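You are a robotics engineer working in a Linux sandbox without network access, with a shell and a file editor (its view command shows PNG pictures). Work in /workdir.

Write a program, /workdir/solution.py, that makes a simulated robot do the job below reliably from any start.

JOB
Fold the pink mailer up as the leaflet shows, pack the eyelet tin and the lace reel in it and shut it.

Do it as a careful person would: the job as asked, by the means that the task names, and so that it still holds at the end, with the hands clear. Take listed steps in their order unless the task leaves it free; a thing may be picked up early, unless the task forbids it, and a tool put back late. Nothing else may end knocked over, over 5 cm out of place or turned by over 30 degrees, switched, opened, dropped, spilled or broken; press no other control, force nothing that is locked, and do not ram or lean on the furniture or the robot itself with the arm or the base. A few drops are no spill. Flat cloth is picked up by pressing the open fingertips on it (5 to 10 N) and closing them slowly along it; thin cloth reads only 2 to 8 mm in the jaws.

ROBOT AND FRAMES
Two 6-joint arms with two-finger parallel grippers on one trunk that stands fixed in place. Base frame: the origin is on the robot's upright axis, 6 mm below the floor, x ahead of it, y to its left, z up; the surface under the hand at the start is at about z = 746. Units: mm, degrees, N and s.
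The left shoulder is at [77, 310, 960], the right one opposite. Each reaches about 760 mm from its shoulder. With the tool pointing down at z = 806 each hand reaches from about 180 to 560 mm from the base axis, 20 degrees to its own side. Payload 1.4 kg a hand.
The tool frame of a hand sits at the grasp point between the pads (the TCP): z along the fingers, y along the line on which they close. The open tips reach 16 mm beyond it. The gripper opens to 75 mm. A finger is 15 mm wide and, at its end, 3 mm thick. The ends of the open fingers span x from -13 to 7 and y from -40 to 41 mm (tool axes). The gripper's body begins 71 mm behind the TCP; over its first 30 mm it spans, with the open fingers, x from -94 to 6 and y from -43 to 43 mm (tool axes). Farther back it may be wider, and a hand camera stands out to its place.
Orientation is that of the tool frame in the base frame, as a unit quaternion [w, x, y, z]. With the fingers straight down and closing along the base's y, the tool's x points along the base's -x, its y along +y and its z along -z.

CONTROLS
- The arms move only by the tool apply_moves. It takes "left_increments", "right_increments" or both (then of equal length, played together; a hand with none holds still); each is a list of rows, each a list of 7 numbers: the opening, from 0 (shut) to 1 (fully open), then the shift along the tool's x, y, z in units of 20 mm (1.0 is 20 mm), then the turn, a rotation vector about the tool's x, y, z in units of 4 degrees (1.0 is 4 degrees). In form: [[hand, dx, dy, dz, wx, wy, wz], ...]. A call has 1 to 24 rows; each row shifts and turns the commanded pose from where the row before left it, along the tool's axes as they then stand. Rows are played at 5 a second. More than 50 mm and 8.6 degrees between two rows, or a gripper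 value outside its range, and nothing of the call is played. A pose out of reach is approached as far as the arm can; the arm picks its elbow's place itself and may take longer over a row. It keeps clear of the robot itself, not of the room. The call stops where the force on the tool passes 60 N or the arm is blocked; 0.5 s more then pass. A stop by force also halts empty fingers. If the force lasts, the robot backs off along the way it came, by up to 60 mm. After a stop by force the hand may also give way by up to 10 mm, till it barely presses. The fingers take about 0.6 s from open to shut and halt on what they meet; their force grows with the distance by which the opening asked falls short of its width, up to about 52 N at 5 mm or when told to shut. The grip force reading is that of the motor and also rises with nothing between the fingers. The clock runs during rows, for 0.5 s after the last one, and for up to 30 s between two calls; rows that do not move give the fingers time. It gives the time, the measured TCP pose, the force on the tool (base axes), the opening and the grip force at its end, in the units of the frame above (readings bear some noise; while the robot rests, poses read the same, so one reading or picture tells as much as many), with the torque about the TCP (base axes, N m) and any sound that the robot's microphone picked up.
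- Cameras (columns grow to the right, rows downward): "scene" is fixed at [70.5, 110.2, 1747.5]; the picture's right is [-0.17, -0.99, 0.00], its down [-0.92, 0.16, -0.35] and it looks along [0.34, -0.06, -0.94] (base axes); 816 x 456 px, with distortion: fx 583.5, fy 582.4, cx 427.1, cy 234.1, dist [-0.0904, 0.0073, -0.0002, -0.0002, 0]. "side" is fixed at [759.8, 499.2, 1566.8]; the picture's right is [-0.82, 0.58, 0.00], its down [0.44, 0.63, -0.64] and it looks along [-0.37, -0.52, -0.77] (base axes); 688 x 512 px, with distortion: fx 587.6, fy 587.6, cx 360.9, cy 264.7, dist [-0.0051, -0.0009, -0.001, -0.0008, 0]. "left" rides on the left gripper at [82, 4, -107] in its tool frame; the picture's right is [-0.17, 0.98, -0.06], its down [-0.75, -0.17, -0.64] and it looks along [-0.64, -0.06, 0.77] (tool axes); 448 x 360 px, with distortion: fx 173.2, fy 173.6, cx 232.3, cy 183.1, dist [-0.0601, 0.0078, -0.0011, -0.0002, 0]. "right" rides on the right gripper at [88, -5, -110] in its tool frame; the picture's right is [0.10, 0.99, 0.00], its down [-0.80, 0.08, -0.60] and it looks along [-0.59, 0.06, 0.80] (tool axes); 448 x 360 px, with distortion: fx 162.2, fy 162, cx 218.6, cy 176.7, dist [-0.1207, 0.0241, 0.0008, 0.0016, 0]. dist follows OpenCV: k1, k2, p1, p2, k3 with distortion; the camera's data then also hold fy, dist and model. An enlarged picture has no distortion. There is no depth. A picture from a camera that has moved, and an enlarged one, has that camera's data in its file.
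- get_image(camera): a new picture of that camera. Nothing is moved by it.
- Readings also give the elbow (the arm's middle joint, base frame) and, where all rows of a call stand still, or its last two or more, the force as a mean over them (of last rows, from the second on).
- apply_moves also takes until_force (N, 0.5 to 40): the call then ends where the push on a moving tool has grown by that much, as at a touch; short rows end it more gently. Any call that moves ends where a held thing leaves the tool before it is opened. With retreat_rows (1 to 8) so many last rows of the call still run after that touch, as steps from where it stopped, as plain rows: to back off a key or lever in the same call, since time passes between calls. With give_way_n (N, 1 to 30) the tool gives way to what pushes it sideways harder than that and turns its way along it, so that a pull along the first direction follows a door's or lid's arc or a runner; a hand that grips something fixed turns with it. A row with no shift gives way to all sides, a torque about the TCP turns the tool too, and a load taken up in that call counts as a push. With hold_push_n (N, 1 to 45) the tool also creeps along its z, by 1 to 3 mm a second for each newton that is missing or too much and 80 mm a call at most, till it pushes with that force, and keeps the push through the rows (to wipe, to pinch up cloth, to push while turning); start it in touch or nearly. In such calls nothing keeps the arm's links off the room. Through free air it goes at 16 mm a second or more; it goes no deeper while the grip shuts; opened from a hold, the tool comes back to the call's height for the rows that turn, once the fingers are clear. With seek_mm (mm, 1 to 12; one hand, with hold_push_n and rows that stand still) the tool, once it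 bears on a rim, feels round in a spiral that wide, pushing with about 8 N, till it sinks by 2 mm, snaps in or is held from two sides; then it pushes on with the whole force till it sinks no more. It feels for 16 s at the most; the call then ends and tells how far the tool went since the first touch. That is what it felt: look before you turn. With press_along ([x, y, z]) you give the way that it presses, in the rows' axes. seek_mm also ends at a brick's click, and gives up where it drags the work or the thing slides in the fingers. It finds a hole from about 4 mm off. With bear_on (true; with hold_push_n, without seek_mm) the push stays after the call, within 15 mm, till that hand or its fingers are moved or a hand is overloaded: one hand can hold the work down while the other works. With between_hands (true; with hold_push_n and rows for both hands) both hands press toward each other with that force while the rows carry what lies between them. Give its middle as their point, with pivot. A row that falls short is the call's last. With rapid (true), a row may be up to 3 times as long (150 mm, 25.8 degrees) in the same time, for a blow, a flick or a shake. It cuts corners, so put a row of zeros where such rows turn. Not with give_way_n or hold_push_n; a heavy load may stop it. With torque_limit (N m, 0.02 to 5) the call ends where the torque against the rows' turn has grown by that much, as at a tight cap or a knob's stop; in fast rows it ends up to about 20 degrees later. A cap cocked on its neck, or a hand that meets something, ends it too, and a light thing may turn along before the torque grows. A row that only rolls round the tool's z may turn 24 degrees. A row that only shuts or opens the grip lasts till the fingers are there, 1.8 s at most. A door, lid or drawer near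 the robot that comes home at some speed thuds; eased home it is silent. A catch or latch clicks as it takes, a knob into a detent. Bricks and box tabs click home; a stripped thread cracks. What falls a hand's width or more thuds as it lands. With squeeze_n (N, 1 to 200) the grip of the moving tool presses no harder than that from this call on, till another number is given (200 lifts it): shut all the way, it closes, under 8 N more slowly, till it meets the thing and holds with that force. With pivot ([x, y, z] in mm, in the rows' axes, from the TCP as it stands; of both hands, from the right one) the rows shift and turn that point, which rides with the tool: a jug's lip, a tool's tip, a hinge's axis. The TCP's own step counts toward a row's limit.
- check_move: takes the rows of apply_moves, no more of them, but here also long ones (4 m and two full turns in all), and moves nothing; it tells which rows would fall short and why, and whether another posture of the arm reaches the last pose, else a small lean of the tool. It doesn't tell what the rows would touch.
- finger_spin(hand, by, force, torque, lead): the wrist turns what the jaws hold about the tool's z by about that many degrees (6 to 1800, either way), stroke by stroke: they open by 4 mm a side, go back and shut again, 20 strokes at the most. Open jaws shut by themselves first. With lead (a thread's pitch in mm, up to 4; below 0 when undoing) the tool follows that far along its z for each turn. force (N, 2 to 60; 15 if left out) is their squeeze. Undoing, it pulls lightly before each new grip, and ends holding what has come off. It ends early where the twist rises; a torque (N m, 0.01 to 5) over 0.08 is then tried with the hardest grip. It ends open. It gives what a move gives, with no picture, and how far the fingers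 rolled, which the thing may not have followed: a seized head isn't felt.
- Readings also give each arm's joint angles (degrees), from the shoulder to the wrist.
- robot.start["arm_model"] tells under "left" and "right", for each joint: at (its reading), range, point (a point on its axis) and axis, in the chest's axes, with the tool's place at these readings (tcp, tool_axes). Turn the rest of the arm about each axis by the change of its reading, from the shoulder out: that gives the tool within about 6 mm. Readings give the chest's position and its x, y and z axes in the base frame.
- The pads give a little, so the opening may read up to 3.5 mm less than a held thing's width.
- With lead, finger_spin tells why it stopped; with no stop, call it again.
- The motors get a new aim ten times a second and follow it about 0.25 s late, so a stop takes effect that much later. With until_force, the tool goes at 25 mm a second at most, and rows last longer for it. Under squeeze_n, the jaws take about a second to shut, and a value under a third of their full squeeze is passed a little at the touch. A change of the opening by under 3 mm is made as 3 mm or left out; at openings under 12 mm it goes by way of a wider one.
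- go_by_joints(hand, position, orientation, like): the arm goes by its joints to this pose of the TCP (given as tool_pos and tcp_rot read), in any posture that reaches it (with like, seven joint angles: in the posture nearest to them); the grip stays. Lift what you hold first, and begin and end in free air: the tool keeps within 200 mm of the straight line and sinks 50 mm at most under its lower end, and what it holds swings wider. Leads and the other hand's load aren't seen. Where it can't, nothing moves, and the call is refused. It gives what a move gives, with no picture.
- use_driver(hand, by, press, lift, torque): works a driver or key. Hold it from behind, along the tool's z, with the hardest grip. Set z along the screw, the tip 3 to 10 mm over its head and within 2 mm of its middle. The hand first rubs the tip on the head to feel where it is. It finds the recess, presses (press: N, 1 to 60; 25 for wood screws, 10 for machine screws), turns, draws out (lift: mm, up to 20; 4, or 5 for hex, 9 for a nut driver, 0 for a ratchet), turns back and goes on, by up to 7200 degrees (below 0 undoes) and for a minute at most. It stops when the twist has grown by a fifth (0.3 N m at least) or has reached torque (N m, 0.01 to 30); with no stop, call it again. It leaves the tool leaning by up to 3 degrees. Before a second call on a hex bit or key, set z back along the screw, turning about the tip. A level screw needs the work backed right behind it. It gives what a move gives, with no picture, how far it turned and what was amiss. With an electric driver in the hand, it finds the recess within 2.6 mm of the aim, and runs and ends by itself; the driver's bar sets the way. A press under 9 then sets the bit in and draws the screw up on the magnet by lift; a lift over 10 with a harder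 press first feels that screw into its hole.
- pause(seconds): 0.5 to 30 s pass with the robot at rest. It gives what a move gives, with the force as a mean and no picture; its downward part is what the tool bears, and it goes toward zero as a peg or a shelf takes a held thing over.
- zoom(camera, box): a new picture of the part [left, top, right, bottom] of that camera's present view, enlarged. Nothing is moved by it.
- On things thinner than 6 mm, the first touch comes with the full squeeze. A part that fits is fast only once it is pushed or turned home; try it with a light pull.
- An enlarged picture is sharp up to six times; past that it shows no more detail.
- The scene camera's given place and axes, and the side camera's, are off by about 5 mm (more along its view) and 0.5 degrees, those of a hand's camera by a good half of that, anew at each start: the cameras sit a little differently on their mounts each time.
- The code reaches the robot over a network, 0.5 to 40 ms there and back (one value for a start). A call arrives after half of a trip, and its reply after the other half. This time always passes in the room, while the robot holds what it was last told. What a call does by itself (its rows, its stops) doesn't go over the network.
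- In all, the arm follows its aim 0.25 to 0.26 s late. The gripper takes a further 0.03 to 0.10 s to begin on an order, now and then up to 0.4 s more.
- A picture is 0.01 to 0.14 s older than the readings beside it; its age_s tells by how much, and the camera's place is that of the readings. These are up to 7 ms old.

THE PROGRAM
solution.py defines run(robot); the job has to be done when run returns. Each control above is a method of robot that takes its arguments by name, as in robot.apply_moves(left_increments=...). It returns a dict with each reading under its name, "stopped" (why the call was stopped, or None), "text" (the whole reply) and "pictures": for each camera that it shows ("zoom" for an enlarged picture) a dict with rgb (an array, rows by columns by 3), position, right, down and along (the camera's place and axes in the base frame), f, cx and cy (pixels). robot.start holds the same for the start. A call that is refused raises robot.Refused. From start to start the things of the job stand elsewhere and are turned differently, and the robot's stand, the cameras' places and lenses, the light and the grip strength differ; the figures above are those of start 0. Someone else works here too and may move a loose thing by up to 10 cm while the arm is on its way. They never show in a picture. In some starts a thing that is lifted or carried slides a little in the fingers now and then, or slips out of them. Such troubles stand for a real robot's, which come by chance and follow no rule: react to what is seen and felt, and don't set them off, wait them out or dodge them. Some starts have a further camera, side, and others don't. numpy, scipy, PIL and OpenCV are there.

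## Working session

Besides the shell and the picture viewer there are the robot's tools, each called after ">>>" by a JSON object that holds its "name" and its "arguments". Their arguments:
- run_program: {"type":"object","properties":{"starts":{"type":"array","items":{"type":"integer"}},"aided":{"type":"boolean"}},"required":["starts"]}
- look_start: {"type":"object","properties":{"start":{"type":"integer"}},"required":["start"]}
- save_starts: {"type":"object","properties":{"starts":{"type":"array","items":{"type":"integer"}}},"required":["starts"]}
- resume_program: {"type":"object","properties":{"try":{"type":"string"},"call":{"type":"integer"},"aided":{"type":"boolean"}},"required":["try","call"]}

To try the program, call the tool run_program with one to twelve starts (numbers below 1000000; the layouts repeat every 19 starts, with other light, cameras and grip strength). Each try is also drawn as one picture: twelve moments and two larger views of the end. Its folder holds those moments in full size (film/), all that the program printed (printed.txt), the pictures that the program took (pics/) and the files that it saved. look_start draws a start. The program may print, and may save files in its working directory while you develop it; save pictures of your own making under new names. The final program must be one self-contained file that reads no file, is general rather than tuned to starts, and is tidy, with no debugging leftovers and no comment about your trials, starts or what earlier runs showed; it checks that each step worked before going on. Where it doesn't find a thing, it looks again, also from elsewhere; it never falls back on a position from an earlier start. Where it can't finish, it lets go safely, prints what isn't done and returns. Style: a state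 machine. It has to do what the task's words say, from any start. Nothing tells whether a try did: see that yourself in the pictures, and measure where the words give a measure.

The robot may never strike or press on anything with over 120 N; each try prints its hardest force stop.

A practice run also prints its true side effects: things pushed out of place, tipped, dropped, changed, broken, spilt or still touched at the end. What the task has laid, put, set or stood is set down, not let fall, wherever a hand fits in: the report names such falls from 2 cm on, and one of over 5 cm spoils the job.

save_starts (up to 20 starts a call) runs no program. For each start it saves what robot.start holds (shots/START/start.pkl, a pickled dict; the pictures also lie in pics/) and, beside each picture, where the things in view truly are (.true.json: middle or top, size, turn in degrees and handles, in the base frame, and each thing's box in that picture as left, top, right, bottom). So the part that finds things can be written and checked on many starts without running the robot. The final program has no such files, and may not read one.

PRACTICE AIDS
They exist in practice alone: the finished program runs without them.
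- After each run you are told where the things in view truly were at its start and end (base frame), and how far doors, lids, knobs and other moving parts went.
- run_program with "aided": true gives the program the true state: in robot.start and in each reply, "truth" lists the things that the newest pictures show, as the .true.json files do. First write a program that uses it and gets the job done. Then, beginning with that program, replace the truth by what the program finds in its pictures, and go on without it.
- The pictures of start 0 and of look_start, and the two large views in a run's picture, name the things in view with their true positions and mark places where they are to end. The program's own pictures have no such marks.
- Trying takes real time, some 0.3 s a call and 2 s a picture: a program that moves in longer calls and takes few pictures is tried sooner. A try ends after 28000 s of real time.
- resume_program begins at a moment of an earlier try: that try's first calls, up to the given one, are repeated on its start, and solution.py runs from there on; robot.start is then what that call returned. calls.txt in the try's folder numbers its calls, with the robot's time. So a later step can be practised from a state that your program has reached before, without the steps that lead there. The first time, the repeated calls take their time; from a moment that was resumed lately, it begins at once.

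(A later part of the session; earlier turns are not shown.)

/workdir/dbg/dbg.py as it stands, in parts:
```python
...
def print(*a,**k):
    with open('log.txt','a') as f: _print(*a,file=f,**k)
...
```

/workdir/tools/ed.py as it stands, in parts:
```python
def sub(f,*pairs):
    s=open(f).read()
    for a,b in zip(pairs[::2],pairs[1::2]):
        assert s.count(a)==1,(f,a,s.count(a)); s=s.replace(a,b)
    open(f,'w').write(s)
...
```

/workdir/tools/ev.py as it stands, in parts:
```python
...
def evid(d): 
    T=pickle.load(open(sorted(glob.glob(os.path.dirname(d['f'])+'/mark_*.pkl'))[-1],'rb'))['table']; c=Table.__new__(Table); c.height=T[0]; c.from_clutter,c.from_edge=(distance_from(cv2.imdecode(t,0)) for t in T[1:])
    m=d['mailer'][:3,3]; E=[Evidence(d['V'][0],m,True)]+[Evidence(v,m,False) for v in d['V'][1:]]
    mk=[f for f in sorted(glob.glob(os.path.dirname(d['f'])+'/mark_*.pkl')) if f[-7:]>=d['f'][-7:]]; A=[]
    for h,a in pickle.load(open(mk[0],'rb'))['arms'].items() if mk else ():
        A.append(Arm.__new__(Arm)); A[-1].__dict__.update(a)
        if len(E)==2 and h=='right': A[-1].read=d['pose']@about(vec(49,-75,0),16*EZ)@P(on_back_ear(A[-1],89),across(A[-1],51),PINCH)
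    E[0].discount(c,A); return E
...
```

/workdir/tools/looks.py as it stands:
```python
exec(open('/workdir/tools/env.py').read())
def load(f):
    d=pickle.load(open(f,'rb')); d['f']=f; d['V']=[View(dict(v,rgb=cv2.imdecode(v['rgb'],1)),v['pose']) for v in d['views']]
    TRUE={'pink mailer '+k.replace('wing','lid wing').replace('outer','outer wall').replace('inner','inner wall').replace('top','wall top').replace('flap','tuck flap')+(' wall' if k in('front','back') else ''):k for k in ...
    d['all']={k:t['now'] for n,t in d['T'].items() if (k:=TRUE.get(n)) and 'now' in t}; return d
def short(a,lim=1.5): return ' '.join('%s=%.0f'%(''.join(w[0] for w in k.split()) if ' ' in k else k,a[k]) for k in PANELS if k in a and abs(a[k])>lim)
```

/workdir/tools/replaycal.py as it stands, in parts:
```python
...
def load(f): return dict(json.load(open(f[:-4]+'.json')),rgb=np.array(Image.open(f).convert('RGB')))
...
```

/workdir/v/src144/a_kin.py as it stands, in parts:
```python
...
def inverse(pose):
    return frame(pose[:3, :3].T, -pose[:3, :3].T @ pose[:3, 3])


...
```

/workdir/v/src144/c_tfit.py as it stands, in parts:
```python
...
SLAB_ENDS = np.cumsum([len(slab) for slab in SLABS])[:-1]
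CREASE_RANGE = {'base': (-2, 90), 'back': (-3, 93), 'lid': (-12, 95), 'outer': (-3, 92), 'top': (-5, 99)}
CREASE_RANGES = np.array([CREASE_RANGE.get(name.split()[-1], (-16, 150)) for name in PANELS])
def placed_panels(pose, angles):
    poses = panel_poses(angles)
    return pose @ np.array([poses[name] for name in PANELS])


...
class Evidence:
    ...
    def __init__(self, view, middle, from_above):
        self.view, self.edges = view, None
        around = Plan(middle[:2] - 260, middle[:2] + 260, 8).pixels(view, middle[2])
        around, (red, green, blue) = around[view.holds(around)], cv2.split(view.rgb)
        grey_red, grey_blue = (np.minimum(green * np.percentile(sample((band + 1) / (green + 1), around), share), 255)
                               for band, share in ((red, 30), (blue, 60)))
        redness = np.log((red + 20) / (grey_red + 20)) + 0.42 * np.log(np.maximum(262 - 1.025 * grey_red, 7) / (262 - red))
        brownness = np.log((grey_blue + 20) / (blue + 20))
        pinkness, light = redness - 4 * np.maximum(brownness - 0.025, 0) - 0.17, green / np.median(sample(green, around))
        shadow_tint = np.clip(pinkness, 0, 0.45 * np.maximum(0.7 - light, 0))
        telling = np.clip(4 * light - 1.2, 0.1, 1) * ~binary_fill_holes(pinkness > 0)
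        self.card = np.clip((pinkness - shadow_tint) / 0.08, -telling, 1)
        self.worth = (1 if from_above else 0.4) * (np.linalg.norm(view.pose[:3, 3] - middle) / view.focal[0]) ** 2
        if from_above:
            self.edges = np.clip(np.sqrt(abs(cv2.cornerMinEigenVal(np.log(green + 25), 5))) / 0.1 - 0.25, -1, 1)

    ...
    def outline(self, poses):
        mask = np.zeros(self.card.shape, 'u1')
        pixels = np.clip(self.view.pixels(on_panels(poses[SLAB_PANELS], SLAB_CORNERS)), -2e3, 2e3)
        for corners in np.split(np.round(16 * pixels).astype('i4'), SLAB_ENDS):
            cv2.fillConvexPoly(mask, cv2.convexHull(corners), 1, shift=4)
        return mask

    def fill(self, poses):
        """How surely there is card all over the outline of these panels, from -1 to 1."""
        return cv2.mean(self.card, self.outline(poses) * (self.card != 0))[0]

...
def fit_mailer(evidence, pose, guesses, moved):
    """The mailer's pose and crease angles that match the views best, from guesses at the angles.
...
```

View /workdir/v/m.png

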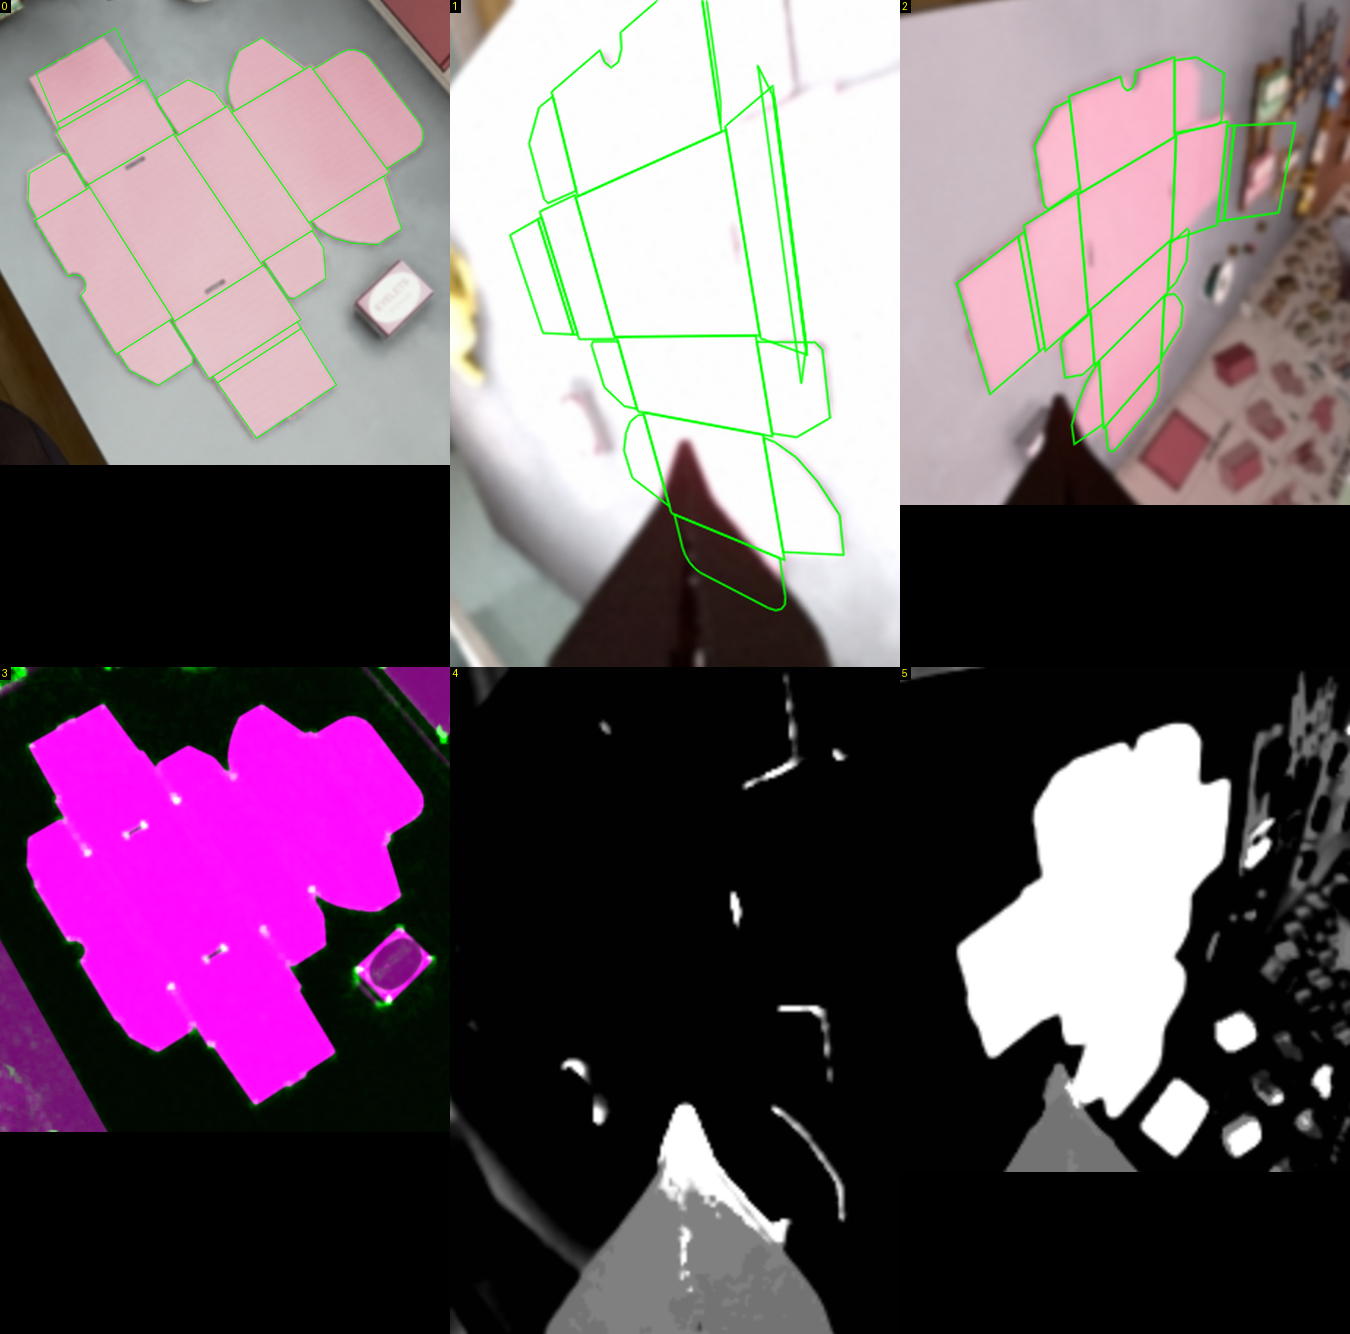

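```bash
cd /workdir && cp src/c_tfit.py v/c_tfit_old.py && cp src/g_job.py v/g_job_old.py && python3 - <<'E'
exec(open('tools/ed.py').read())
sub('src/c_tfit.py',"telling = np.clip(4 * light - 1.2, 0.1, 1) * ~binary_fill_holes(pinkness > 0)","telling = np.clip(4 * light - 1.2, 0.1, 1) * (grey_red < GLARE) * ~binary_fill_holes(pinkness > 0)",
"CREASE_RANGE = {","GLARE = 246\nCREASE_RANGE = {")
E
cat > tools/glare.py <<'E'
exec(open('/workdir/tools/ev.py').read().split("if __name__")[0])
def g(f):
    d=load(f); E=evid(d); P=placed_panels(d['mailer'],d['angles']); out=[]
    for e in E:
        m=cv2.dilate(e.outline(P),np.ones((15,15))); out.append(cv2.mean(1.0*(e.view.rgb[...,0]>246)*(e.card==0),m)[0])
    return f,out
for f,o in mp.Pool(2).imap(g,sys.argv[1:],4):
    if max(o)>.05: print(f,np.round(o,2))
E
ls -d runs/1[2-4]*_start* | wc -l; ls runs/1[2-4]*/look_*.pkl | wc -l; python3 tools/ev.py runs/149_start291/look_*.pkl; timeout 400 python3 tools/glare.py $(ls runs/1[0-4]*/look_*.pkl | awk 'NR%5==0') | tail -50
```

```text
122
1567
149_291/064 prior [-0. -0.] err [ 0.3 -0.3] 0.0 | li 8/-0 lfe 4/-0 | 5.3s
149_291/070 prior [-0. -0.] err [0.1 0.2] -0.1 | li 6/-0 ri 4/-0 lfe 6/-0 | 5.2s
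149_291/076 prior [0. 0.] err [0.6 0.6] -0.1 | li 6/-0 | 5.1s
runs/100_start20/look_205.pkl [0.  0.  0.1]
runs/100_start20/look_276.pkl [0.  0.  0.2]
runs/100_start25/look_202.pkl [0.  0.1 0. ]
runs/100_start25/look_499.pkl [0.  0.1 0. ]
runs/105_start23/look_490.pkl [0.  0.  0.2]
runs/105_start27/look_077.pkl [0.  0.  0.1]
runs/105_start27/look_184.pkl [0.  0.  0.1]
runs/105_start27/look_341.pkl [0.  0.  0.1]
runs/105_start27/look_467.pkl [0.  0.  0.1]
runs/105_start27/look_680.pkl [0.  0.  0.1]
runs/115_start56/look_442.pkl [0.  0.1 0. ]
runs/118_start39/look_245.pkl [0.1 0.  0. ]
runs/118_start39/look_320.pkl [0.1 0. ]
runs/118_start39/look_357.pkl [0.1 0. ]
runs/118_start51/look_596.pkl [0.  0.  0.1]
runs/118_start66/look_069.pkl [0.  0.1 0.1]
runs/118_start66/look_181.pkl [0.  0.  0.3]
runs/118_start66/look_234.pkl [0.  0.  0.1]
runs/118_start66/look_311.pkl [0.  0.  0.1]
runs/127_start193/look_160.pkl [0.  0.  0.1]
runs/127_start193/look_289.pkl [0.  0.  0.1]
runs/128_start195/look_325.pkl [0.1 0. ]multiprocessing.pool.RemoteTraceback: 
"""
Traceback (most recent call last):
  File "/workdir/tools/glare.py", line 3, in g
    d=load(f); E=evid(d); P=placed_panels(d['mailer'],d['angles']); out=[]
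                 ~~~~^^^
  File "<string>", line 5, in evid
IndexError: list index out of range
"""

The above exception was the direct cause of the following exception:

Traceback (most recent call last):
  File "/workdir/tools/glare.py", line 7, in <module>
    for f,o in mp.Pool(2).imap(g,sys.argv[1:],4):
               ~~~~~~~~~~~~~~~^^^^^^^^^^^^^^^^^^
IndexError: list index out of range
```

```bash
cd /workdir && cat > tools/glare2.py <<'E'
exec(open('/workdir/tools/ev.py').read().split("if __name__")[0])
def g(f):
    global GLARE
    d=load(f); out=[]
    for GLARE in (999,246):
        E=evid(d); pose,ang=fit_mailer(E,d['mailer'],[d['angles'],d.get('seen',d['angles'])],d['moved']); P=placed_panels(pose,ang); e=inverse(d['pose'])@P[0]
        errs={k:ang[k]-a for k,a in d['true'].items() if k.split()[-1] not in('top','inner') and not(85<a<92 and 'ear' in k)}
        out.append((np.hypot(*e[:2,3]),np.mean(np.abs(list(errs.values()))),max(np.abs(list(errs.values()))),np.mean([x.fill(P) for x in E])))
    return f,np.array(out)
np.set_printoptions(precision=2,suppress=True)
R=mp.Pool(2).map(g,sys.argv[1:],2)
for f,o in R:
    if abs(o[0]-o[1]).max()>3 or '291' in f: print(f[5:],o[0],o[1])
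print(np.mean([o for f,o in R if '291' not in f],0))
E
timeout 560 python3 tools/glare2.py runs/149_start291/look_*.pkl $(ls runs/118_start66/look_*.pkl runs/118_start39/look_*.pkl runs/127_start193/look_*.pkl runs/105_start27/look_*.pkl | awk 'NR%2==0')
```

```text
149_start291/look_058.pkl [ 0.26 17.   42.    0.29] [0.   0.   0.   0.77]
149_start291/look_064.pkl [ 0.26 20.   44.    0.33] [0.4  2.11 4.   0.86]
149_start291/look_070.pkl [ 0.57 11.85 44.    0.55] [0.2  2.24 6.   0.89]
149_start291/look_076.pkl [ 0.88 11.68 44.    0.7 ] [0.88 1.18 2.71 0.9 ]
149_start291/look_087.pkl [ 0.67 17.32 44.    0.3 ] [0.88 1.18 2.71 0.85]
105_start27/look_184.pkl [ 1.95  8.59 41.7   0.92] [ 1.7   9.49 45.7   0.94]
105_start27/look_574.pkl [ 2.19  5.65 19.71  0.9 ] [1.72 0.79 1.4  0.89]
118_start39/look_216.pkl [ 2.62  5.63 16.3   0.91] [2.25 2.4  4.   0.91]
127_start193/look_180.pkl [ 0.37  7.95 25.9   0.85] [0.69 2.7  5.9  0.93]
[[1.23 2.97 8.07 0.91]
 [1.22 2.83 7.37 0.92]]
```

```bash
cd /workdir && cat src/*.py > solution.py && cp solution.py v/solution_150.py && python3 -m pyflakes solution.py 2>/dev/null | head; python3 -c "import ast;ast.parse(open('solution.py').read());print('ok')"; grep -n "truth\|pickle\|open(" solution.py | head; head -30 solution.py
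```

```text
ok
"""Folds the pink mailer up, packs the eyelet tin and the lace reel in it and shuts it.

A state machine, STATES at the end of this file, does the work. After each act a model of the folded card is
fitted to new camera views, and the first state that they don't show as done is the next one.
Units: mm, degrees, N and s.
"""
import contextlib
import functools
import itertools
import re
from collections import Counter, namedtuple

import cv2
import numpy as np
from scipy.ndimage import binary_fill_holes, gaussian_filter1d
from scipy.optimize import least_squares
from scipy.spatial.distance import cdist
from scipy.spatial.transform import Rotation

HANDS = ('left', 'right')
SIGN = {'left': 1, 'right': -1}
OTHER = {'left': 'right', 'right': 'left'}
EX, EY, EZ = np.eye(3)
DOWN = np.diag([-1.0, 1.0, -1.0])


# ---------------------------------------------------------------- geometry

def vec(*values):
    return np.array(values, float)
```

>>> {"name": "run_program", "arguments": {"starts": [291,300,301,302,303,304,305,306,307,308,309,310]}}

```text
start 291: the program ran to its end; ended at 1149 s after 528 calls; force stops 0; side effects: mailer flap is still touched; picture: runs/150_start291/film.png
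truly, at the start (base frame, mm): pink mailer middle [429.0, 142.0, 742.0], turned -77.0 degrees; eyelet tin middle [597.0, 7.0, 749.0], turned 24.0 degrees; pink mailer inside top [433.0, 143.0, 743.0], turned -77.0 degrees; lace reel middle [538.0, 385.0, 750.0], turned 135.0 degrees; spacer strip middle [264.0, 632.0, 751.0], turned 13.0 degrees; spacer strip middle [252.0, 566.0, 749.0], turned 37.0 degrees; spacer strip middle [285.0, 539.0, 751.0], turned 12.0 degrees; board rest middle [275.0, 635.0, 745.0], turned 24.0 degrees; spacer strip middle [244.0, 673.0, 751.0], turned 6.0 degrees; spacer strip middle [244.0, 724.0, 751.0], turned 13.0 degrees; book page middle [319.0, 449.0, 754.0], turned -77.0 degrees; book back board middle [406.0, 664.0, 762.0], turned -77.0 degrees; board rest middle [364.0, 460.0, 746.0], turned -77.0 degrees; book page middle [410.0, 470.0, 754.0], turned -77.0 degrees; yellow baby t-shirt middle [543.0, -305.0, 762.0], its own corners (two of the hem, then the upper outer ends) [[501.0, -395.0, 742.0], [546.0, -370.0, 762.0], [651.0, -362.0, 743.0], [486.0, -223.0, 741.0]], the middle of its top edge [634.0, -314.0, 748.0], 26% lying open; thumb nut middle [490.0, 566.0, 746.0], turned 119.0 degrees
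truly, at the end (base frame, mm): pink mailer middle [342.0, -57.0, 791.0], turned -116.0 degrees; eyelet tin middle [350.0, -15.0, 775.0], turned -26.0 degrees; pink mailer inside top [341.0, -56.0, 795.0], turned -116.0 degrees; lace reel middle [321.0, -71.0, 770.0], turned 67.0 degrees; pink mailer right back ear middle [285.0, -112.0, 821.0], turned to 89.9 degrees (shut 90.0, open 0.0); pink mailer right outer wall middle [280.0, -114.0, 793.0], turned to 89.6 degrees (shut 90.0, open 0.0); pink mailer right inner wall middle [282.0, -107.0, 793.0], turned to 93.7 degrees (shut 90.0, open 0.0); pink mailer left lid wing middle [275.0, 49.0, 828.0], turned to 92.6 degrees (shut 90.0, open 0.0); pink mailer right front ear middle [282.0, -111.0, 765.0], turned to 90.0 degrees (shut 90.0, open 0.0); pink mailer right wall top middle [254.0, -98.0, 795.0], turned to 85.6 degrees (shut 90.0, open 0.0); pink mailer left wall top middle [320.0, 37.0, 795.0], turned to 85.4 degrees (shut 90.0, open 0.0); pink mailer left back ear middle [351.0, 22.0, 821.0], turned to 90.0 degrees (shut 90.0, open 0.0); pink mailer left outer wall middle [349.0, 27.0, 793.0], turned to 89.6 degrees (shut 90.0, open 0.0); pink mailer left inner wall middle [345.0, 21.0, 793.0], turned to 93.9 degrees (shut 90.0, open 0.0); pink mailer back wall middle [318.0, -45.0, 842.0], turned to 89.3 degrees (shut 90.0, open 0.0); pink mailer left front ear middle [347.0, 24.0, 765.0], turned to 90.0 degrees (shut 90.0, open 0.0)
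truly, parts that move: pink mailer left inner wall turns from 90 (shut) to 0 (open) degrees: -0 at the start, -0 to 109.9 on the way, 93.9 at the end; pink mailer left wall top turns from 90 (shut) to 0 (open) degrees: -0 at the start, -0 to 93.5 on the way, 85.4 at the end; pink mailer left front ear turns from 90 (shut) to 0 (open) degrees: -0 at the start, -18.7 to 172 on the way, 90 at the end; pink mailer left outer wall turns from 90 (shut) to 0 (open) degrees: -0 at the start, -0.1 to 91.1 on the way, 89.6 at the end; pink mailer left back ear turns from 90 (shut) to 0 (open) degrees: 0 at the start, 0 to 172 on the way, 90 at the end; pink mailer left lid wing turns from 90 (shut) to 0 (open) degrees: 0 at the start, 0 to 167.8 on the way, 92.6 at the end; pink mailer back wall turns from 90 (shut) to 0 (open) degrees: -0 at the start, -0.1 to 90.5 on the way, 89.3 at the end; pink mailer lid turns from 90 (shut) to 0 (open) degrees: -0 at the start, -2.8 to 0.5 on the way, -1.7 at the end
move the eyelet tin aside: the eyelet tin is not where it lay
crease the tuck flap: the left fingers slipped off the side wall
crease the tuck flap: the right fingers missed the card
shift the mailer: the left fingers missed the card
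set the base down: the left arm does not reach
Not done: make out how the mailer lies, set the base down, lift the front wall, stand the front wall up, lock the left inner wall, lock the right inner wall, stand the lid up, shut the lid, press the lid home, make the lid stay down

start 300: the program ran to its end; ended at 1059 s after 486 calls; force stops 0; side effects: none; picture: runs/150_start300/film.png
truly, at the start (base frame, mm): pink mailer middle [438.0, 26.0, 746.0], turned -141.0 degrees; eyelet tin middle [664.0, 92.0, 753.0], turned -6.0 degrees; pink mailer inside top [440.0, 23.0, 748.0], turned -141.0 degrees; lace reel middle [388.0, -167.0, 753.0], turned 140.0 degrees; pink mailer right inner wall middle [301.0, -85.0, 746.0], turned to -0.0 degrees (shut 90.0, open 0.0); pink mailer right wall top middle [327.0, -64.0, 746.0], turned to -0.0 degrees (shut 90.0, open 0.0); pink mailer right outer wall middle [353.0, -43.0, 746.0], turned to -0.0 degrees (shut 90.0, open 0.0); pink mailer front wall middle [388.0, 88.0, 746.0], turned to 0.0 degrees (shut 90.0, open 0.0); pink mailer right back ear middle [412.0, -95.0, 746.0], turned to 0.0 degrees (shut 90.0, open 0.0); pink mailer right front ear middle [314.0, 26.0, 746.0], turned to -0.0 degrees (shut 90.0, open 0.0); pink mailer left front ear middle [463.0, 148.0, 746.0], turned to -0.0 degrees (shut 90.0, open 0.0); book page middle [408.0, 289.0, 758.0], turned -114.0 degrees; pink mailer right lid wing middle [468.0, -152.0, 746.0], turned to 0.0 degrees (shut 90.0, open 0.0); board rest middle [450.0, 271.0, 749.0], turned -114.0 degrees; pink mailer back wall middle [488.0, -36.0, 746.0], turned to -0.0 degrees (shut 90.0, open 0.0); book page middle [491.0, 252.0, 758.0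], turned -114.0 degrees
truly, at the end (base frame, mm): pink mailer middle [362.0, -31.0, 746.0], turned -96.0 degrees; eyelet tin middle [368.0, -5.0, 756.0], turned -9.0 degrees; pink mailer inside top [366.0, -32.0, 748.0], turned -96.0 degrees; lace reel middle [365.0, -64.0, 756.0], turned 114.0 degrees; book page middle [408.0, 289.0, 758.0], turned -114.0 degrees; board rest middle [450.0, 271.0, 749.0], turned -114.0 degrees; book page middle [491.0, 252.0, 758.0], turned -114.0 degrees; pink mailer left wall top middle [370.0, 43.0, 807.0], turned to 94.8 degrees (shut 90.0, open 0.0); pink mailer right wall top middle [353.0, -106.0, 807.0], turned to 87.7 degrees (shut 90.0, open 0.0); pink mailer left outer wall middle [370.0, 47.0, 777.0], turned to 89.6 degrees (shut 90.0, open 0.0); pink mailer right back ear middle [380.0, -109.0, 775.0], turned to 89.4 degrees (shut 90.0, open 0.0); pink mailer right outer wall middle [353.0, -109.0, 777.0], turned to 89.5 degrees (shut 90.0, open 0.0); pink mailer left back ear middle [397.0, 40.0, 775.0], turned to 89.4 degrees (shut 90.0, open 0.0); pink mailer left inner wall middle [370.0, 40.0, 777.0], turned to 84.6 degrees (shut 90.0, open 0.0); pink mailer left front ear middle [342.0, 47.0, 775.0], turned to 89.4 degrees (shut 90.0, open 0.0); pink mailer left lid wing middle [370.0, 32.0, 783.0], turned to 98.2 degrees (shut 90.0, open 0.0)
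truly, parts that move: pink mailer right inner wall turns from 90 (shut) to 0 (open) degrees: -0 at the start, -0 to 109.3 on the way, 91.6 at the end; pink mailer right wall top turns from 90 (shut) to 0 (open) degrees: -0 at the start, -0 to 98.7 on the way, 87.7 at the end; pink mailer right outer wall turns from 90 (shut) to 0 (open) degrees: -0 at the start, -0 to 90.7 on the way, 89.5 at the end; pink mailer front wall turns from 90 (shut) to 0 (open) degrees: 0 at the start, 0 to 141.8 on the way, 89.2 at the end; pink mailer right back ear turns from 90 (shut) to 0 (open) degrees: 0 at the start, 0 to 172 on the way, 89.4 at the end; pink mailer right front ear turns from 90 (shut) to 0 (open) degrees: -0 at the start, -14.6 to 172 on the way, 89.4 at the end; pink mailer left front ear turns from 90 (shut) to 0 (open) degrees: -0 at the start, -14.6 to 172 on the way, 89.4 at the end; pink mailer right lid wing turns from 90 (shut) to 0 (open) degrees: 0 at the start, -0.5 to 171.9 on the way, 100.3 at the end
The mailer is folded, packed and shut.

start 301: the program ran to its end; ended at 1060 s after 484 calls; force stops 0; side effects: none; picture: runs/150_start301/film.png
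truly, at the start (base frame, mm): pink mailer middle [435.0, -28.0, 736.0], turned -73.0 degrees; eyelet tin middle [622.0, 224.0, 742.0], turned -160.0 degrees; pink mailer inside top [439.0, -27.0, 737.0], turned -73.0 degrees; lace reel middle [619.0, -188.0, 744.0], turned 49.0 degrees; spacer strip middle [294.0, 517.0, 746.0], turned 0.0 degrees; spacer strip middle [298.0, 478.0, 746.0], turned 11.0 degrees; spacer strip middle [303.0, 453.0, 746.0], turned 18.0 degrees; board rest middle [281.0, 533.0, 739.0], turned 11.0 degrees; spacer strip middle [272.0, 580.0, 746.0], turned 11.0 degrees; book back board middle [424.0, 560.0, 758.0], turned -79.0 degrees; spacer strip middle [264.0, 627.0, 746.0], turned 11.0 degrees; thumb nut middle [444.0, 424.0, 740.0], turned 156.0 degrees; book page middle [301.0, 338.0, 748.0], turned -135.0 degrees; thumb nut middle [507.0, 417.0, 740.0], turned 72.0 degrees; board rest middle [334.0, 304.0, 739.0], turned -135.0 degrees; book page middle [367.0, 270.0, 748.0], turned -135.0 degrees
truly, at the end (base frame, mm): pink mailer middle [375.0, -35.0, 736.0], turned -89.0 degrees; eyelet tin middle [378.0, -7.0, 745.0], turned 179.0 degrees; pink mailer inside top [379.0, -35.0, 737.0], turned -89.0 degrees; lace reel middle [377.0, -65.0, 747.0], turned 39.0 degrees; book page middle [367.0, 270.0, 748.0], turned -135.0 degrees; board rest middle [334.0, 304.0, 739.0], turned -135.0 degrees; pink mailer left wall top middle [374.0, 40.0, 797.0], turned to 90.7 degrees (shut 90.0, open 0.0); pink mailer right wall top middle [376.0, -110.0, 797.0], turned to 87.7 degrees (shut 90.0, open 0.0); pink mailer left outer wall middle [374.0, 44.0, 766.0], turned to 89.6 degrees (shut 90.0, open 0.0); pink mailer right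 outer wall middle [376.0, -113.0, 766.0], turned to 89.5 degrees (shut 90.0, open 0.0); pink mailer left back ear middle [401.0, 40.0, 764.0], turned to 90.0 degrees (shut 90.0, open 0.0); pink mailer right back ear middle [403.0, -110.0, 764.0], turned to 89.4 degrees (shut 90.0, open 0.0); pink mailer left inner wall middle [374.0, 36.0, 767.0], turned to 88.7 degrees (shut 90.0, open 0.0); pink mailer right inner wall middle [376.0, -106.0, 767.0], turned to 91.6 degrees (shut 90.0, open 0.0); pink mailer left lid wing middle [376.0, 30.0, 772.0], turned to 94.8 degrees (shut 90.0, open 0.0); pink mailer right front ear middle [348.0, -110.0, 765.0], turned to 89.4 degrees (shut 90.0, open 0.0)
truly, parts that move: pink mailer left inner wall turns from 90 (shut) to 0 (open) degrees: -0 at the start, -0 to 110.7 on the way, 88.7 at the end; pink mailer left wall top turns from 90 (shut) to 0 (open) degrees: -0 at the start, -0 to 93.3 on the way, 90.7 at the end; pink mailer left outer wall turns from 90 (shut) to 0 (open) degrees: -0 at the start, -0 to 90.8 on the way, 89.6 at the end; pink mailer left back ear turns from 90 (shut) to 0 (open) degrees: 0 at the start, 0 to 172 on the way, 90 at the end; pink mailer left lid wing turns from 90 (shut) to 0 (open) degrees: 0 at the start, -1.5 to 172 on the way, 94.8 at the end; pink mailer left front ear turns from 90 (shut) to 0 (open) degrees: -0 at the start, -18.1 to 172 on the way, 90 at the end; pink mailer back wall turns from 90 (shut) to 0 (open) degrees: -0 at the start, -0 to 91.7 on the way, 91.3 at the end; pink mailer lid turns from 90 (shut) to 0 (open) degrees: -0 at the start, -5.8 to 91.5 on the way, 91.5 at the end
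The mailer is folded, packed and shut.

start 302: the program ran to its end; ended at 960 s after 417 calls; force stops 0; side effects: none; picture: runs/150_start302/film.png
truly, at the start (base frame, mm): pink mailer middle [390.0, 85.0, 742.0], turned -95.0 degrees; eyelet tin middle [589.0, 230.0, 749.0], turned 172.0 degrees; pink mailer inside top [394.0, 85.0, 743.0], turned -95.0 degrees; lace reel middle [491.0, -199.0, 750.0], turned -46.0 degrees; pink mailer right front ear middle [304.0, -4.0, 742.0], turned to -0.0 degrees (shut 90.0, open 0.0); pink mailer left front ear middle [321.0, 188.0, 742.0], turned to -0.0 degrees (shut 90.0, open 0.0); pink mailer left wall top middle [403.0, 227.0, 742.0], turned to -0.0 degrees (shut 90.0, open 0.0); pink mailer left outer wall middle [400.0, 194.0, 742.0], turned to -0.0 degrees (shut 90.0, open 0.0); pink mailer right wall top middle [378.0, -57.0, 742.0], turned to -0.0 degrees (shut 90.0, open 0.0); pink mailer right inner wall middle [375.0, -90.0, 742.0], turned to -0.0 degrees (shut 90.0, open 0.0); pink mailer left inner wall middle [406.0, 260.0, 742.0], turned to -0.0 degrees (shut 90.0, open 0.0); pink mailer right outer wall middle [381.0, -24.0, 742.0], turned to -0.0 degrees (shut 90.0, open 0.0); pink mailer front wall middle [312.0, 92.0, 742.0], turned to 0.0 degrees (shut 90.0, open 0.0); book page middle [374.0, 368.0, 754.0], turned -81.0 degrees; pink mailer left back ear middle [477.0, 174.0, 742.0], turned to 0.0 degrees (shut 90.0, open 0.0); pink mailer right back ear middle [460.0, -18.0, 742.0], turned to 0.0 degrees (shut 90.0, open 0.0)
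truly, at the end (base frame, mm): pink mailer middle [415.0, -32.0, 742.0], turned -106.0 degrees; eyelet tin middle [589.0, 230.0, 749.0], turned 172.0 degrees; pink mailer inside top [419.0, -34.0, 743.0], turned -106.0 degrees; lace reel middle [515.0, -286.0, 750.0], turned -75.0 degrees; pink mailer left wall top middle [447.0, 79.0, 794.0], turned to 30.1 degrees (shut 90.0, open 0.0); pink mailer right lid wing middle [511.0, -153.0, 818.0], turned to 0.4 degrees (shut 90.0, open 0.0); pink mailer right inner wall middle [366.0, -201.0, 743.0], turned to 0.9 degrees (shut 90.0, open 0.0); pink mailer left inner wall middle [440.0, 54.0, 810.0], turned to 71.0 degrees (shut 90.0, open 0.0); yellow baby t-shirt middle [426.0, -413.0, 762.0], its own corners (two of the hem, then the upper outer ends) [[361.0, -489.0, 742.0], [412.0, -477.0, 762.0], [515.0, -497.0, 743.0], [393.0, -319.0, 741.0]], the middle of its top edge [511.0, -447.0, 749.0], 26% lying open; pink mailer right wall top middle [376.0, -170.0, 742.0], turned to 0.7 degrees (shut 90.0, open 0.0); pink mailer left outer wall middle [442.0, 61.0, 766.0], turned to 52.1 degrees (shut 90.0, open 0.0); pink mailer right back ear middle [446.0, -122.0, 777.0], turned to 82.4 degrees (shut 90.0, open 0.0); pink mailer left front ear middle [400.0, 52.0, 776.0], turned to 85.3 degrees (shut 90.0, open 0.0); pink mailer right outer wall middle [385.0, -137.0, 742.0], turned to 0.2 degrees (shut 90.0, open 0.0); book page middle [374.0, 368.0, 754.0], turned -81.0 degrees; board rest middle [420.0, 376.0, 746.0], turned -81.0 degrees
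truly, parts that move: pink mailer right front ear turns from 90 (shut) to 0 (open) degrees: -0 at the start, -0.1 to 172 on the way, 101.1 at the end; pink mailer left front ear turns from 90 (shut) to 0 (open) degrees: -0 at the start, -0.2 to 172 on the way, 85.3 at the end; pink mailer left wall top turns from 90 (shut) to 0 (open) degrees: -0 at the start, -0 to 91.1 on the way, 30.1 at the end; pink mailer left outer wall turns from 90 (shut) to 0 (open) degrees: -0 at the start, -0 to 93.1 on the way, 52.1 at the end; pink mailer right wall top turns from 90 (shut) to 0 (open) degrees: -0 at the start, -0 to 1.6 on the way, 0.7 at the end; pink mailer right inner wall turns from 90 (shut) to 0 (open) degrees: -0 at the start, -0 to 1.3 on the way, 0.9 at the end; pink mailer left inner wall turns from 90 (shut) to 0 (open) degrees: -0 at the start, -0 to 121.6 on the way, 71 at the end; pink mailer right outer wall turns from 90 (shut) to 0 (open) degrees: -0 at the start, -0 to 5.6 on the way, 0.2 at the end
lock the left inner wall: the back wall has not come upright
lock the left inner wall: stopped in row 16 (left hand): the arm was blocked; the commanded pose is now the measured one
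Not done: lock the left inner wall, press the left tab home, raise the right outer wall, lock the right inner wall, press the right tab home, press the left tab again, pack the eyelet tin, pack the lace reel, fold the left wing, fold the right wing, crease the tuck flap, shut the lid, press the lid home, make the lid stay down

start 303: the program ran to its end; ended at 986 s after 446 calls; force stops 0; side effects: none; picture: runs/150_start303/film.png
truly, at the start (base frame, mm): pink mailer middle [304.0, 71.0, 734.0], turned -125.0 degrees; eyelet tin middle [524.0, 195.0, 742.0], turned -126.0 degrees; pink mailer inside top [307.0, 69.0, 736.0], turned -125.0 degrees; lace reel middle [372.0, -297.0, 742.0], turned 16.0 degrees; spacer strip middle [313.0, 451.0, 744.0], turned 23.0 degrees; spacer strip middle [325.0, 502.0, 744.0], turned 8.0 degrees; board rest middle [334.0, 545.0, 738.0], turned -10.0 degrees; spacer strip middle [361.0, 536.0, 744.0], turned -10.0 degrees; book page middle [298.0, 338.0, 747.0], turned -105.0 degrees; pink mailer right wall top middle [221.0, -45.0, 734.0], turned to -0.0 degrees (shut 90.0, open 0.0); pink mailer right inner wall middle [202.0, -72.0, 734.0], turned to -0.0 degrees (shut 90.0, open 0.0); pink mailer right back ear middle [312.0, -52.0, 734.0], turned to 0.0 degrees (shut 90.0, open 0.0); spacer strip middle [334.0, 594.0, 744.0], turned -41.0 degrees; pink mailer right outer wall middle [241.0, -18.0, 734.0], turned to -0.0 degrees (shut 90.0, open 0.0); pink mailer right lid wing middle [381.0, -92.0, 734.0], turned to 0.0 degrees (shut 90.0, open 0.0); board rest middle [343.0, 326.0, 738.0], turned -105.0 degrees
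truly, at the end (base frame, mm): pink mailer middle [404.0, -37.0, 734.0], turned -94.0 degrees; eyelet tin middle [400.0, -5.0, 745.0], turned 174.0 degrees; pink mailer inside top [408.0, -38.0, 736.0], turned -94.0 degrees; lace reel middle [402.0, -64.0, 745.0], turned 10.0 degrees; book page middle [388.0, 314.0, 747.0], turned -105.0 degrees; pink mailer right wall top middle [399.0, -112.0, 796.0], turned to 87.5 degrees (shut 90.0, open 0.0); pink mailer left wall top middle [409.0, 38.0, 795.0], turned to 94.8 degrees (shut 90.0, open 0.0); board rest middle [343.0, 326.0, 738.0], turned -105.0 degrees; pink mailer left outer wall middle [409.0, 41.0, 765.0], turned to 89.6 degrees (shut 90.0, open 0.0); pink mailer right back ear middle [426.0, -114.0, 763.0], turned to 89.4 degrees (shut 90.0, open 0.0); pink mailer right outer wall middle [399.0, -116.0, 765.0], turned to 89.5 degrees (shut 90.0, open 0.0); thumb nut middle [544.0, 310.0, 739.0], turned 60.0 degrees; pink mailer left back ear middle [436.0, 36.0, 763.0], turned to 89.5 degrees (shut 90.0, open 0.0); pink mailer left inner wall middle [408.0, 34.0, 765.0], turned to 84.5 degrees (shut 90.0, open 0.0); pink mailer left front ear middle [381.0, 39.0, 764.0], turned to 89.4 degrees (shut 90.0, open 0.0); pink mailer right inner wall middle [399.0, -109.0, 766.0], turned to 91.8 degrees (shut 90.0, open 0.0)
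truly, parts that move: pink mailer right wall top turns from 90 (shut) to 0 (open) degrees: -0 at the start, -0 to 98.8 on the way, 87.5 at the end; pink mailer right inner wall turns from 90 (shut) to 0 (open) degrees: -0 at the start, -0 to 110.9 on the way, 91.8 at the end; pink mailer right back ear turns from 90 (shut) to 0 (open) degrees: 0 at the start, 0 to 172 on the way, 89.4 at the end; pink mailer right outer wall turns from 90 (shut) to 0 (open) degrees: -0 at the start, -0 to 90.7 on the way, 89.5 at the end; pink mailer right lid wing turns from 90 (shut) to 0 (open) degrees: 0 at the start, -0.3 to 169.2 on the way, 99.9 at the end; pink mailer left front ear turns from 90 (shut) to 0 (open) degrees: -0 at the start, -17 to 172 on the way, 89.4 at the end; pink mailer left inner wall turns from 90 (shut) to 0 (open) degrees: -0 at the start, -0 to 109.8 on the way, 84.5 at the end; pink mailer left wall top turns from 90 (shut) to 0 (open) degrees: -0 at the start, -0 to 94.9 on the way, 94.8 at the end
The mailer is folded, packed and shut.

start 304: the program ran to its end; ended at 987 s after 424 calls; force stops 0; side effects: none; picture: runs/150_start304/film.png
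truly, at the start (base frame, mm): pink mailer middle [334.0, -16.0, 748.0], turned -101.0 degrees; eyelet tin middle [511.0, 215.0, 754.0], turned -42.0 degrees; pink mailer inside top [338.0, -17.0, 749.0], turned -101.0 degrees; lace reel middle [435.0, -224.0, 755.0], turned 5.0 degrees; spacer strip middle [227.0, 436.0, 759.0], turned 12.0 degrees; board rest middle [239.0, 494.0, 752.0], turned -6.0 degrees; spacer strip middle [240.0, 534.0, 759.0], turned -12.0 degrees; spacer strip middle [237.0, 389.0, 759.0], turned 12.0 degrees; spacer strip middle [178.0, 485.0, 755.0], turned -26.0 degrees; book back board middle [359.0, 513.0, 769.0], turned -78.0 degrees; spacer strip middle [197.0, 577.0, 756.0], turned 12.0 degrees; book page middle [276.0, 301.0, 760.0], turned -78.0 degrees; book page middle [356.0, 318.0, 760.0], turned -78.0 degrees; board rest middle [316.0, 310.0, 751.0], turned -78.0 degrees; thumb nut middle [421.0, 359.0, 752.0], turned 143.0 degrees; yellow baby t-shirt middle [488.0, -456.0, 768.0], its own corners (two of the hem, then the upper outer ends) [[445.0, -546.0, 748.0], [491.0, -521.0, 768.0], [596.0, -514.0, 749.0], [432.0, -373.0, 747.0]], the middle of its top edge [579.0, -466.0, 754.0], 26% lying open
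truly, at the end (base frame, mm): pink mailer middle [374.0, -24.0, 748.0], turned -92.0 degrees; eyelet tin middle [378.0, 5.0, 757.0], turned -4.0 degrees; pink mailer inside top [378.0, -24.0, 749.0], turned -92.0 degrees; lace reel middle [376.0, -53.0, 758.0], turned -10.0 degrees; thumb nut middle [466.0, 308.0, 752.0], turned 102.0 degrees; book page middle [356.0, 318.0, 760.0], turned -78.0 degrees; board rest middle [316.0, 310.0, 751.0], turned -78.0 degrees; pink mailer right wall top middle [371.0, -99.0, 809.0], turned to 87.1 degrees (shut 90.0, open 0.0); thumb nut middle [421.0, 359.0, 752.0], turned 143.0 degrees; pink mailer left wall top middle [377.0, 52.0, 809.0], turned to 92.1 degrees (shut 90.0, open 0.0); pink mailer right back ear middle [398.0, -100.0, 776.0], turned to 89.4 degrees (shut 90.0, open 0.0); pink mailer right outer wall middle [371.0, -102.0, 779.0], turned to 89.5 degrees (shut 90.0, open 0.0); pink mailer left outer wall middle [378.0, 55.0, 779.0], turned to 89.6 degrees (shut 90.0, open 0.0); book page middle [276.0, 301.0, 760.0], turned -78.0 degrees; pink mailer right inner wall middle [371.0, -95.0, 779.0], turned to 92.2 degrees (shut 90.0, open 0.0); pink mailer left back ear middle [404.0, 50.0, 776.0], turned to 90.0 degrees (shut 90.0, open 0.0)
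truly, parts that move: pink mailer left inner wall turns from 90 (shut) to 0 (open) degrees: -0 at the start, -0 to 109.8 on the way, 87.2 at the end; pink mailer left wall top turns from 90 (shut) to 0 (open) degrees: -0 at the start, -0 to 92.1 on the way, 92.1 at the end; pink mailer left outer wall turns from 90 (shut) to 0 (open) degrees: -0 at the start, -0 to 91.1 on the way, 89.6 at the end; pink mailer left back ear turns from 90 (shut) to 0 (open) degrees: 0 at the start, 0 to 172 on the way, 90 at the end; pink mailer left front ear turns from 90 (shut) to 0 (open) degrees: -0 at the start, -14.1 to 172 on the way, 90 at the end; pink mailer left lid wing turns from 90 (shut) to 0 (open) degrees: 0 at the start, -1.5 to 168.6 on the way, 99.7 at the end; pink mailer back wall turns from 90 (shut) to 0 (open) degrees: -0 at the start, -0 to 91.3 on the way, 91.3 at the end; pink mailer lid turns from 90 (shut) to 0 (open) degrees: -0 at the start, -4.2 to 91.5 on the way, 91.5 at the end
The mailer is folded, packed and shut.

start 305: the program ran to its end; ended at 1051 s after 485 calls; force stops 0; side effects: none; picture: runs/150_start305/film.png
truly, at the start (base frame, mm): pink mailer middle [266.0, 50.0, 742.0], turned -93.0 degrees; eyelet tin middle [370.0, 323.0, 749.0], turned -50.0 degrees; pink mailer inside top [270.0, 50.0, 744.0], turned -93.0 degrees; lace reel middle [392.0, -189.0, 750.0], turned 140.0 degrees; pink mailer right outer wall middle [261.0, -58.0, 742.0], turned to -0.0 degrees (shut 90.0, open 0.0); pink mailer right wall top middle [260.0, -92.0, 742.0], turned to -0.0 degrees (shut 90.0, open 0.0); pink mailer left inner wall middle [275.0, 226.0, 742.0], turned to -0.0 degrees (shut 90.0, open 0.0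); pink mailer left wall top middle [273.0, 193.0, 742.0], turned to -0.0 degrees (shut 90.0, open 0.0); pink mailer right inner wall middle [258.0, -125.0, 742.0], turned to -0.0 degrees (shut 90.0, open 0.0); pink mailer right back ear middle [340.0, -49.0, 742.0], turned to 0.0 degrees (shut 90.0, open 0.0); pink mailer left back ear middle [349.0, 143.0, 742.0], turned to 0.0 degrees (shut 90.0, open 0.0); pink mailer left outer wall middle [271.0, 159.0, 742.0], turned to -0.0 degrees (shut 90.0, open 0.0); pink mailer right front ear middle [184.0, -42.0, 742.0], turned to -0.0 degrees (shut 90.0, open 0.0); pink mailer left lid wing middle [428.0, 132.0, 742.0], turned to 0.0 degrees (shut 90.0, open 0.0); pink mailer back wall middle [346.0, 47.0, 742.0], turned to -0.0 degrees (shut 90.0, open 0.0); pink mailer front wall middle [187.0, 54.0, 742.0], turned to 0.0 degrees (shut 90.0, open 0.0)
truly, at the end (base frame, mm): pink mailer middle [395.0, -30.0, 743.0], turned -89.0 degrees; eyelet tin middle [399.0, 1.0, 752.0], turned -4.0 degrees; pink mailer inside top [399.0, -30.0, 744.0], turned -89.0 degrees; lace reel middle [399.0, -60.0, 754.0], turned 117.0 degrees; yellow baby t-shirt middle [341.0, -371.0, 762.0], its own corners (two of the hem, then the upper outer ends) [[293.0, -458.0, 743.0], [340.0, -436.0, 762.0], [446.0, -436.0, 744.0], [291.0, -285.0, 742.0]], the middle of its top edge [431.0, -387.0, 749.0], 26% lying open; pink mailer left wall top middle [394.0, 45.0, 803.0], turned to 94.8 degrees (shut 90.0, open 0.0); pink mailer right wall top middle [396.0, -105.0, 804.0], turned to 86.7 degrees (shut 90.0, open 0.0); mailer leaflet middle [609.0, 202.0, 874.0], turned -70.0 degrees; pink mailer left outer wall middle [394.0, 49.0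, 773.0], turned to 89.6 degrees (shut 90.0, open 0.0); pink mailer left back ear middle [421.0, 46.0, 771.0], turned to 89.4 degrees (shut 90.0, open 0.0); pink mailer right outer wall middle [396.0, -108.0, 773.0], turned to 89.6 degrees (shut 90.0, open 0.0); pink mailer right back ear middle [423.0, -105.0, 771.0], turned to 89.4 degrees (shut 90.0, open 0.0); pink mailer left inner wall middle [394.0, 42.0, 773.0], turned to 84.5 degrees (shut 90.0, open 0.0); pink mailer left lid wing middle [396.0, 35.0, 779.0], turned to 95.1 degrees (shut 90.0, open 0.0); pink mailer right inner wall middle [396.0, -101.0, 774.0], turned to 92.6 degrees (shut 90.0, open 0.0); pink mailer left front ear middle [366.0, 45.0, 772.0], turned to 89.4 degrees (shut 90.0, open 0.0)
truly, parts that move: pink mailer right outer wall turns from 90 (shut) to 0 (open) degrees: -0 at the start, -0 to 90.6 on the way, 89.6 at the end; pink mailer right wall top turns from 90 (shut) to 0 (open) degrees: -0 at the start, -0 to 98.8 on the way, 86.7 at the end; pink mailer left inner wall turns from 90 (shut) to 0 (open) degrees: -0 at the start, -0 to 109.8 on the way, 84.5 at the end; pink mailer left wall top turns from 90 (shut) to 0 (open) degrees: -0 at the start, -0 to 95 on the way, 94.8 at the end; pink mailer right inner wall turns from 90 (shut) to 0 (open) degrees: -0 at the start, -0 to 109.3 on the way, 92.6 at the end; pink mailer right back ear turns from 90 (shut) to 0 (open) degrees: 0 at the start, 0 to 172 on the way, 89.4 at the end; pink mailer left back ear turns from 90 (shut) to 0 (open) degrees: 0 at the start, 0 to 172 on the way, 89.4 at the end; pink mailer left outer wall turns from 90 (shut) to 0 (open) degrees: -0 at the start, -0 to 90.9 on the way, 89.6 at the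 end
The mailer is folded, packed and shut.

start 306: the program ran to its end; ended at 1110 s after 491 calls; force stops 0; side effects: none; picture: runs/150_start306/film.png
truly, at the start (base frame, mm): pink mailer middle [381.0, -137.0, 743.0], turned -97.0 degrees; eyelet tin middle [517.0, 48.0, 750.0], turned 59.0 degrees; pink mailer inside top [385.0, -138.0, 744.0], turned -97.0 degrees; lace reel middle [427.0, -336.0, 750.0], turned 111.0 degrees; spacer strip middle [449.0, 363.0, 754.0], turned -25.0 degrees; spacer strip middle [452.0, 398.0, 754.0], turned -11.0 degrees; spacer strip middle [433.0, 302.0, 752.0], turned -11.0 degrees; board rest middle [473.0, 397.0, 747.0], turned -44.0 degrees; pink mailer right front ear middle [293.0, -224.0, 743.0], turned to -0.0 degrees (shut 90.0, open 0.0); spacer strip middle [471.0, 493.0, 749.0], turned -11.0 degrees; pink mailer right outer wall middle [369.0, -245.0, 743.0], turned to -0.0 degrees (shut 90.0, open 0.0); pink mailer right wall top middle [365.0, -279.0, 743.0], turned to -0.0 degrees (shut 90.0, open 0.0); pink mailer right inner wall middle [361.0, -312.0, 743.0], turned to -0.0 degrees (shut 90.0, open 0.0); book page middle [427.0, 209.0, 754.0], turned -101.0 degrees; spacer strip middle [513.0, 459.0, 754.0], turned 6.0 degrees; pink mailer front wall middle [303.0, -128.0, 743.0], turned to 0.0 degrees (shut 90.0, open 0.0)
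truly, at the end (base frame, mm): pink mailer middle [388.0, -35.0, 743.0], turned -90.0 degrees; eyelet tin middle [384.0, -65.0, 753.0], turned -4.0 degrees; pink mailer inside top [392.0, -35.0, 744.0], turned -90.0 degrees; lace reel middle [393.0, -8.0, 753.0], turned 114.0 degrees; book page middle [427.0, 209.0, 754.0], turned -101.0 degrees; board rest middle [473.0, 200.0, 746.0], turned -101.0 degrees; book page middle [519.0, 190.0, 754.0], turned -101.0 degrees; spacer strip middle [433.0, 302.0, 752.0], turned -11.0 degrees; pink mailer right wall top middle [388.0, -110.0, 804.0], turned to 85.6 degrees (shut 90.0, open 0.0); pink mailer left wall top middle [388.0, 41.0, 804.0], turned to 91.4 degrees (shut 90.0, open 0.0); pink mailer right outer wall middle [388.0, -113.0, 774.0], turned to 89.6 degrees (shut 90.0, open 0.0); pink mailer right back ear middle [415.0, -110.0, 772.0], turned to 89.7 degrees (shut 90.0, open 0.0); pink mailer left outer wall middle [388.0, 44.0, 774.0], turned to 89.6 degrees (shut 90.0, open 0.0); pink mailer left back ear middle [415.0, 40.0, 772.0], turned to 90.0 degrees (shut 90.0, open 0.0); pink mailer right inner wall middle [388.0, -106.0, 775.0], turned to 93.7 degrees (shut 90.0, open 0.0); pink mailer left inner wall middle [388.0, 37.0, 774.0], turned to 87.9 degrees (shut 90.0, open 0.0)
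truly, parts that move: pink mailer right front ear turns from 90 (shut) to 0 (open) degrees: -0 at the start, -14.2 to 172 on the way, 89.9 at the end; pink mailer right outer wall turns from 90 (shut) to 0 (open) degrees: -0 at the start, -0 to 90.7 on the way, 89.6 at the end; pink mailer right wall top turns from 90 (shut) to 0 (open) degrees: -0 at the start, -0 to 98.2 on the way, 85.6 at the end; pink mailer right inner wall turns from 90 (shut) to 0 (open) degrees: -0 at the start, -0 to 109.7 on the way, 93.7 at the end; pink mailer front wall turns from 90 (shut) to 0 (open) degrees: 0 at the start, 0 to 141.7 on the way, 89.2 at the end; pink mailer right back ear turns from 90 (shut) to 0 (open) degrees: 0 at the start, 0 to 172 on the way, 89.7 at the end; pink mailer left inner wall turns from 90 (shut) to 0 (open) degrees: -0 at the start, -0 to 109.9 on the way, 87.9 at the end; pink mailer left wall top turns from 90 (shut) to 0 (open) degrees: -0 at the start, -0 to 92.7 on the way, 91.4 at the end
The mailer is folded, packed and shut.

start 307: the program ran to its end; ended at 1090 s after 454 calls; force stops 0; side effects: none; picture: runs/150_start307/film.png
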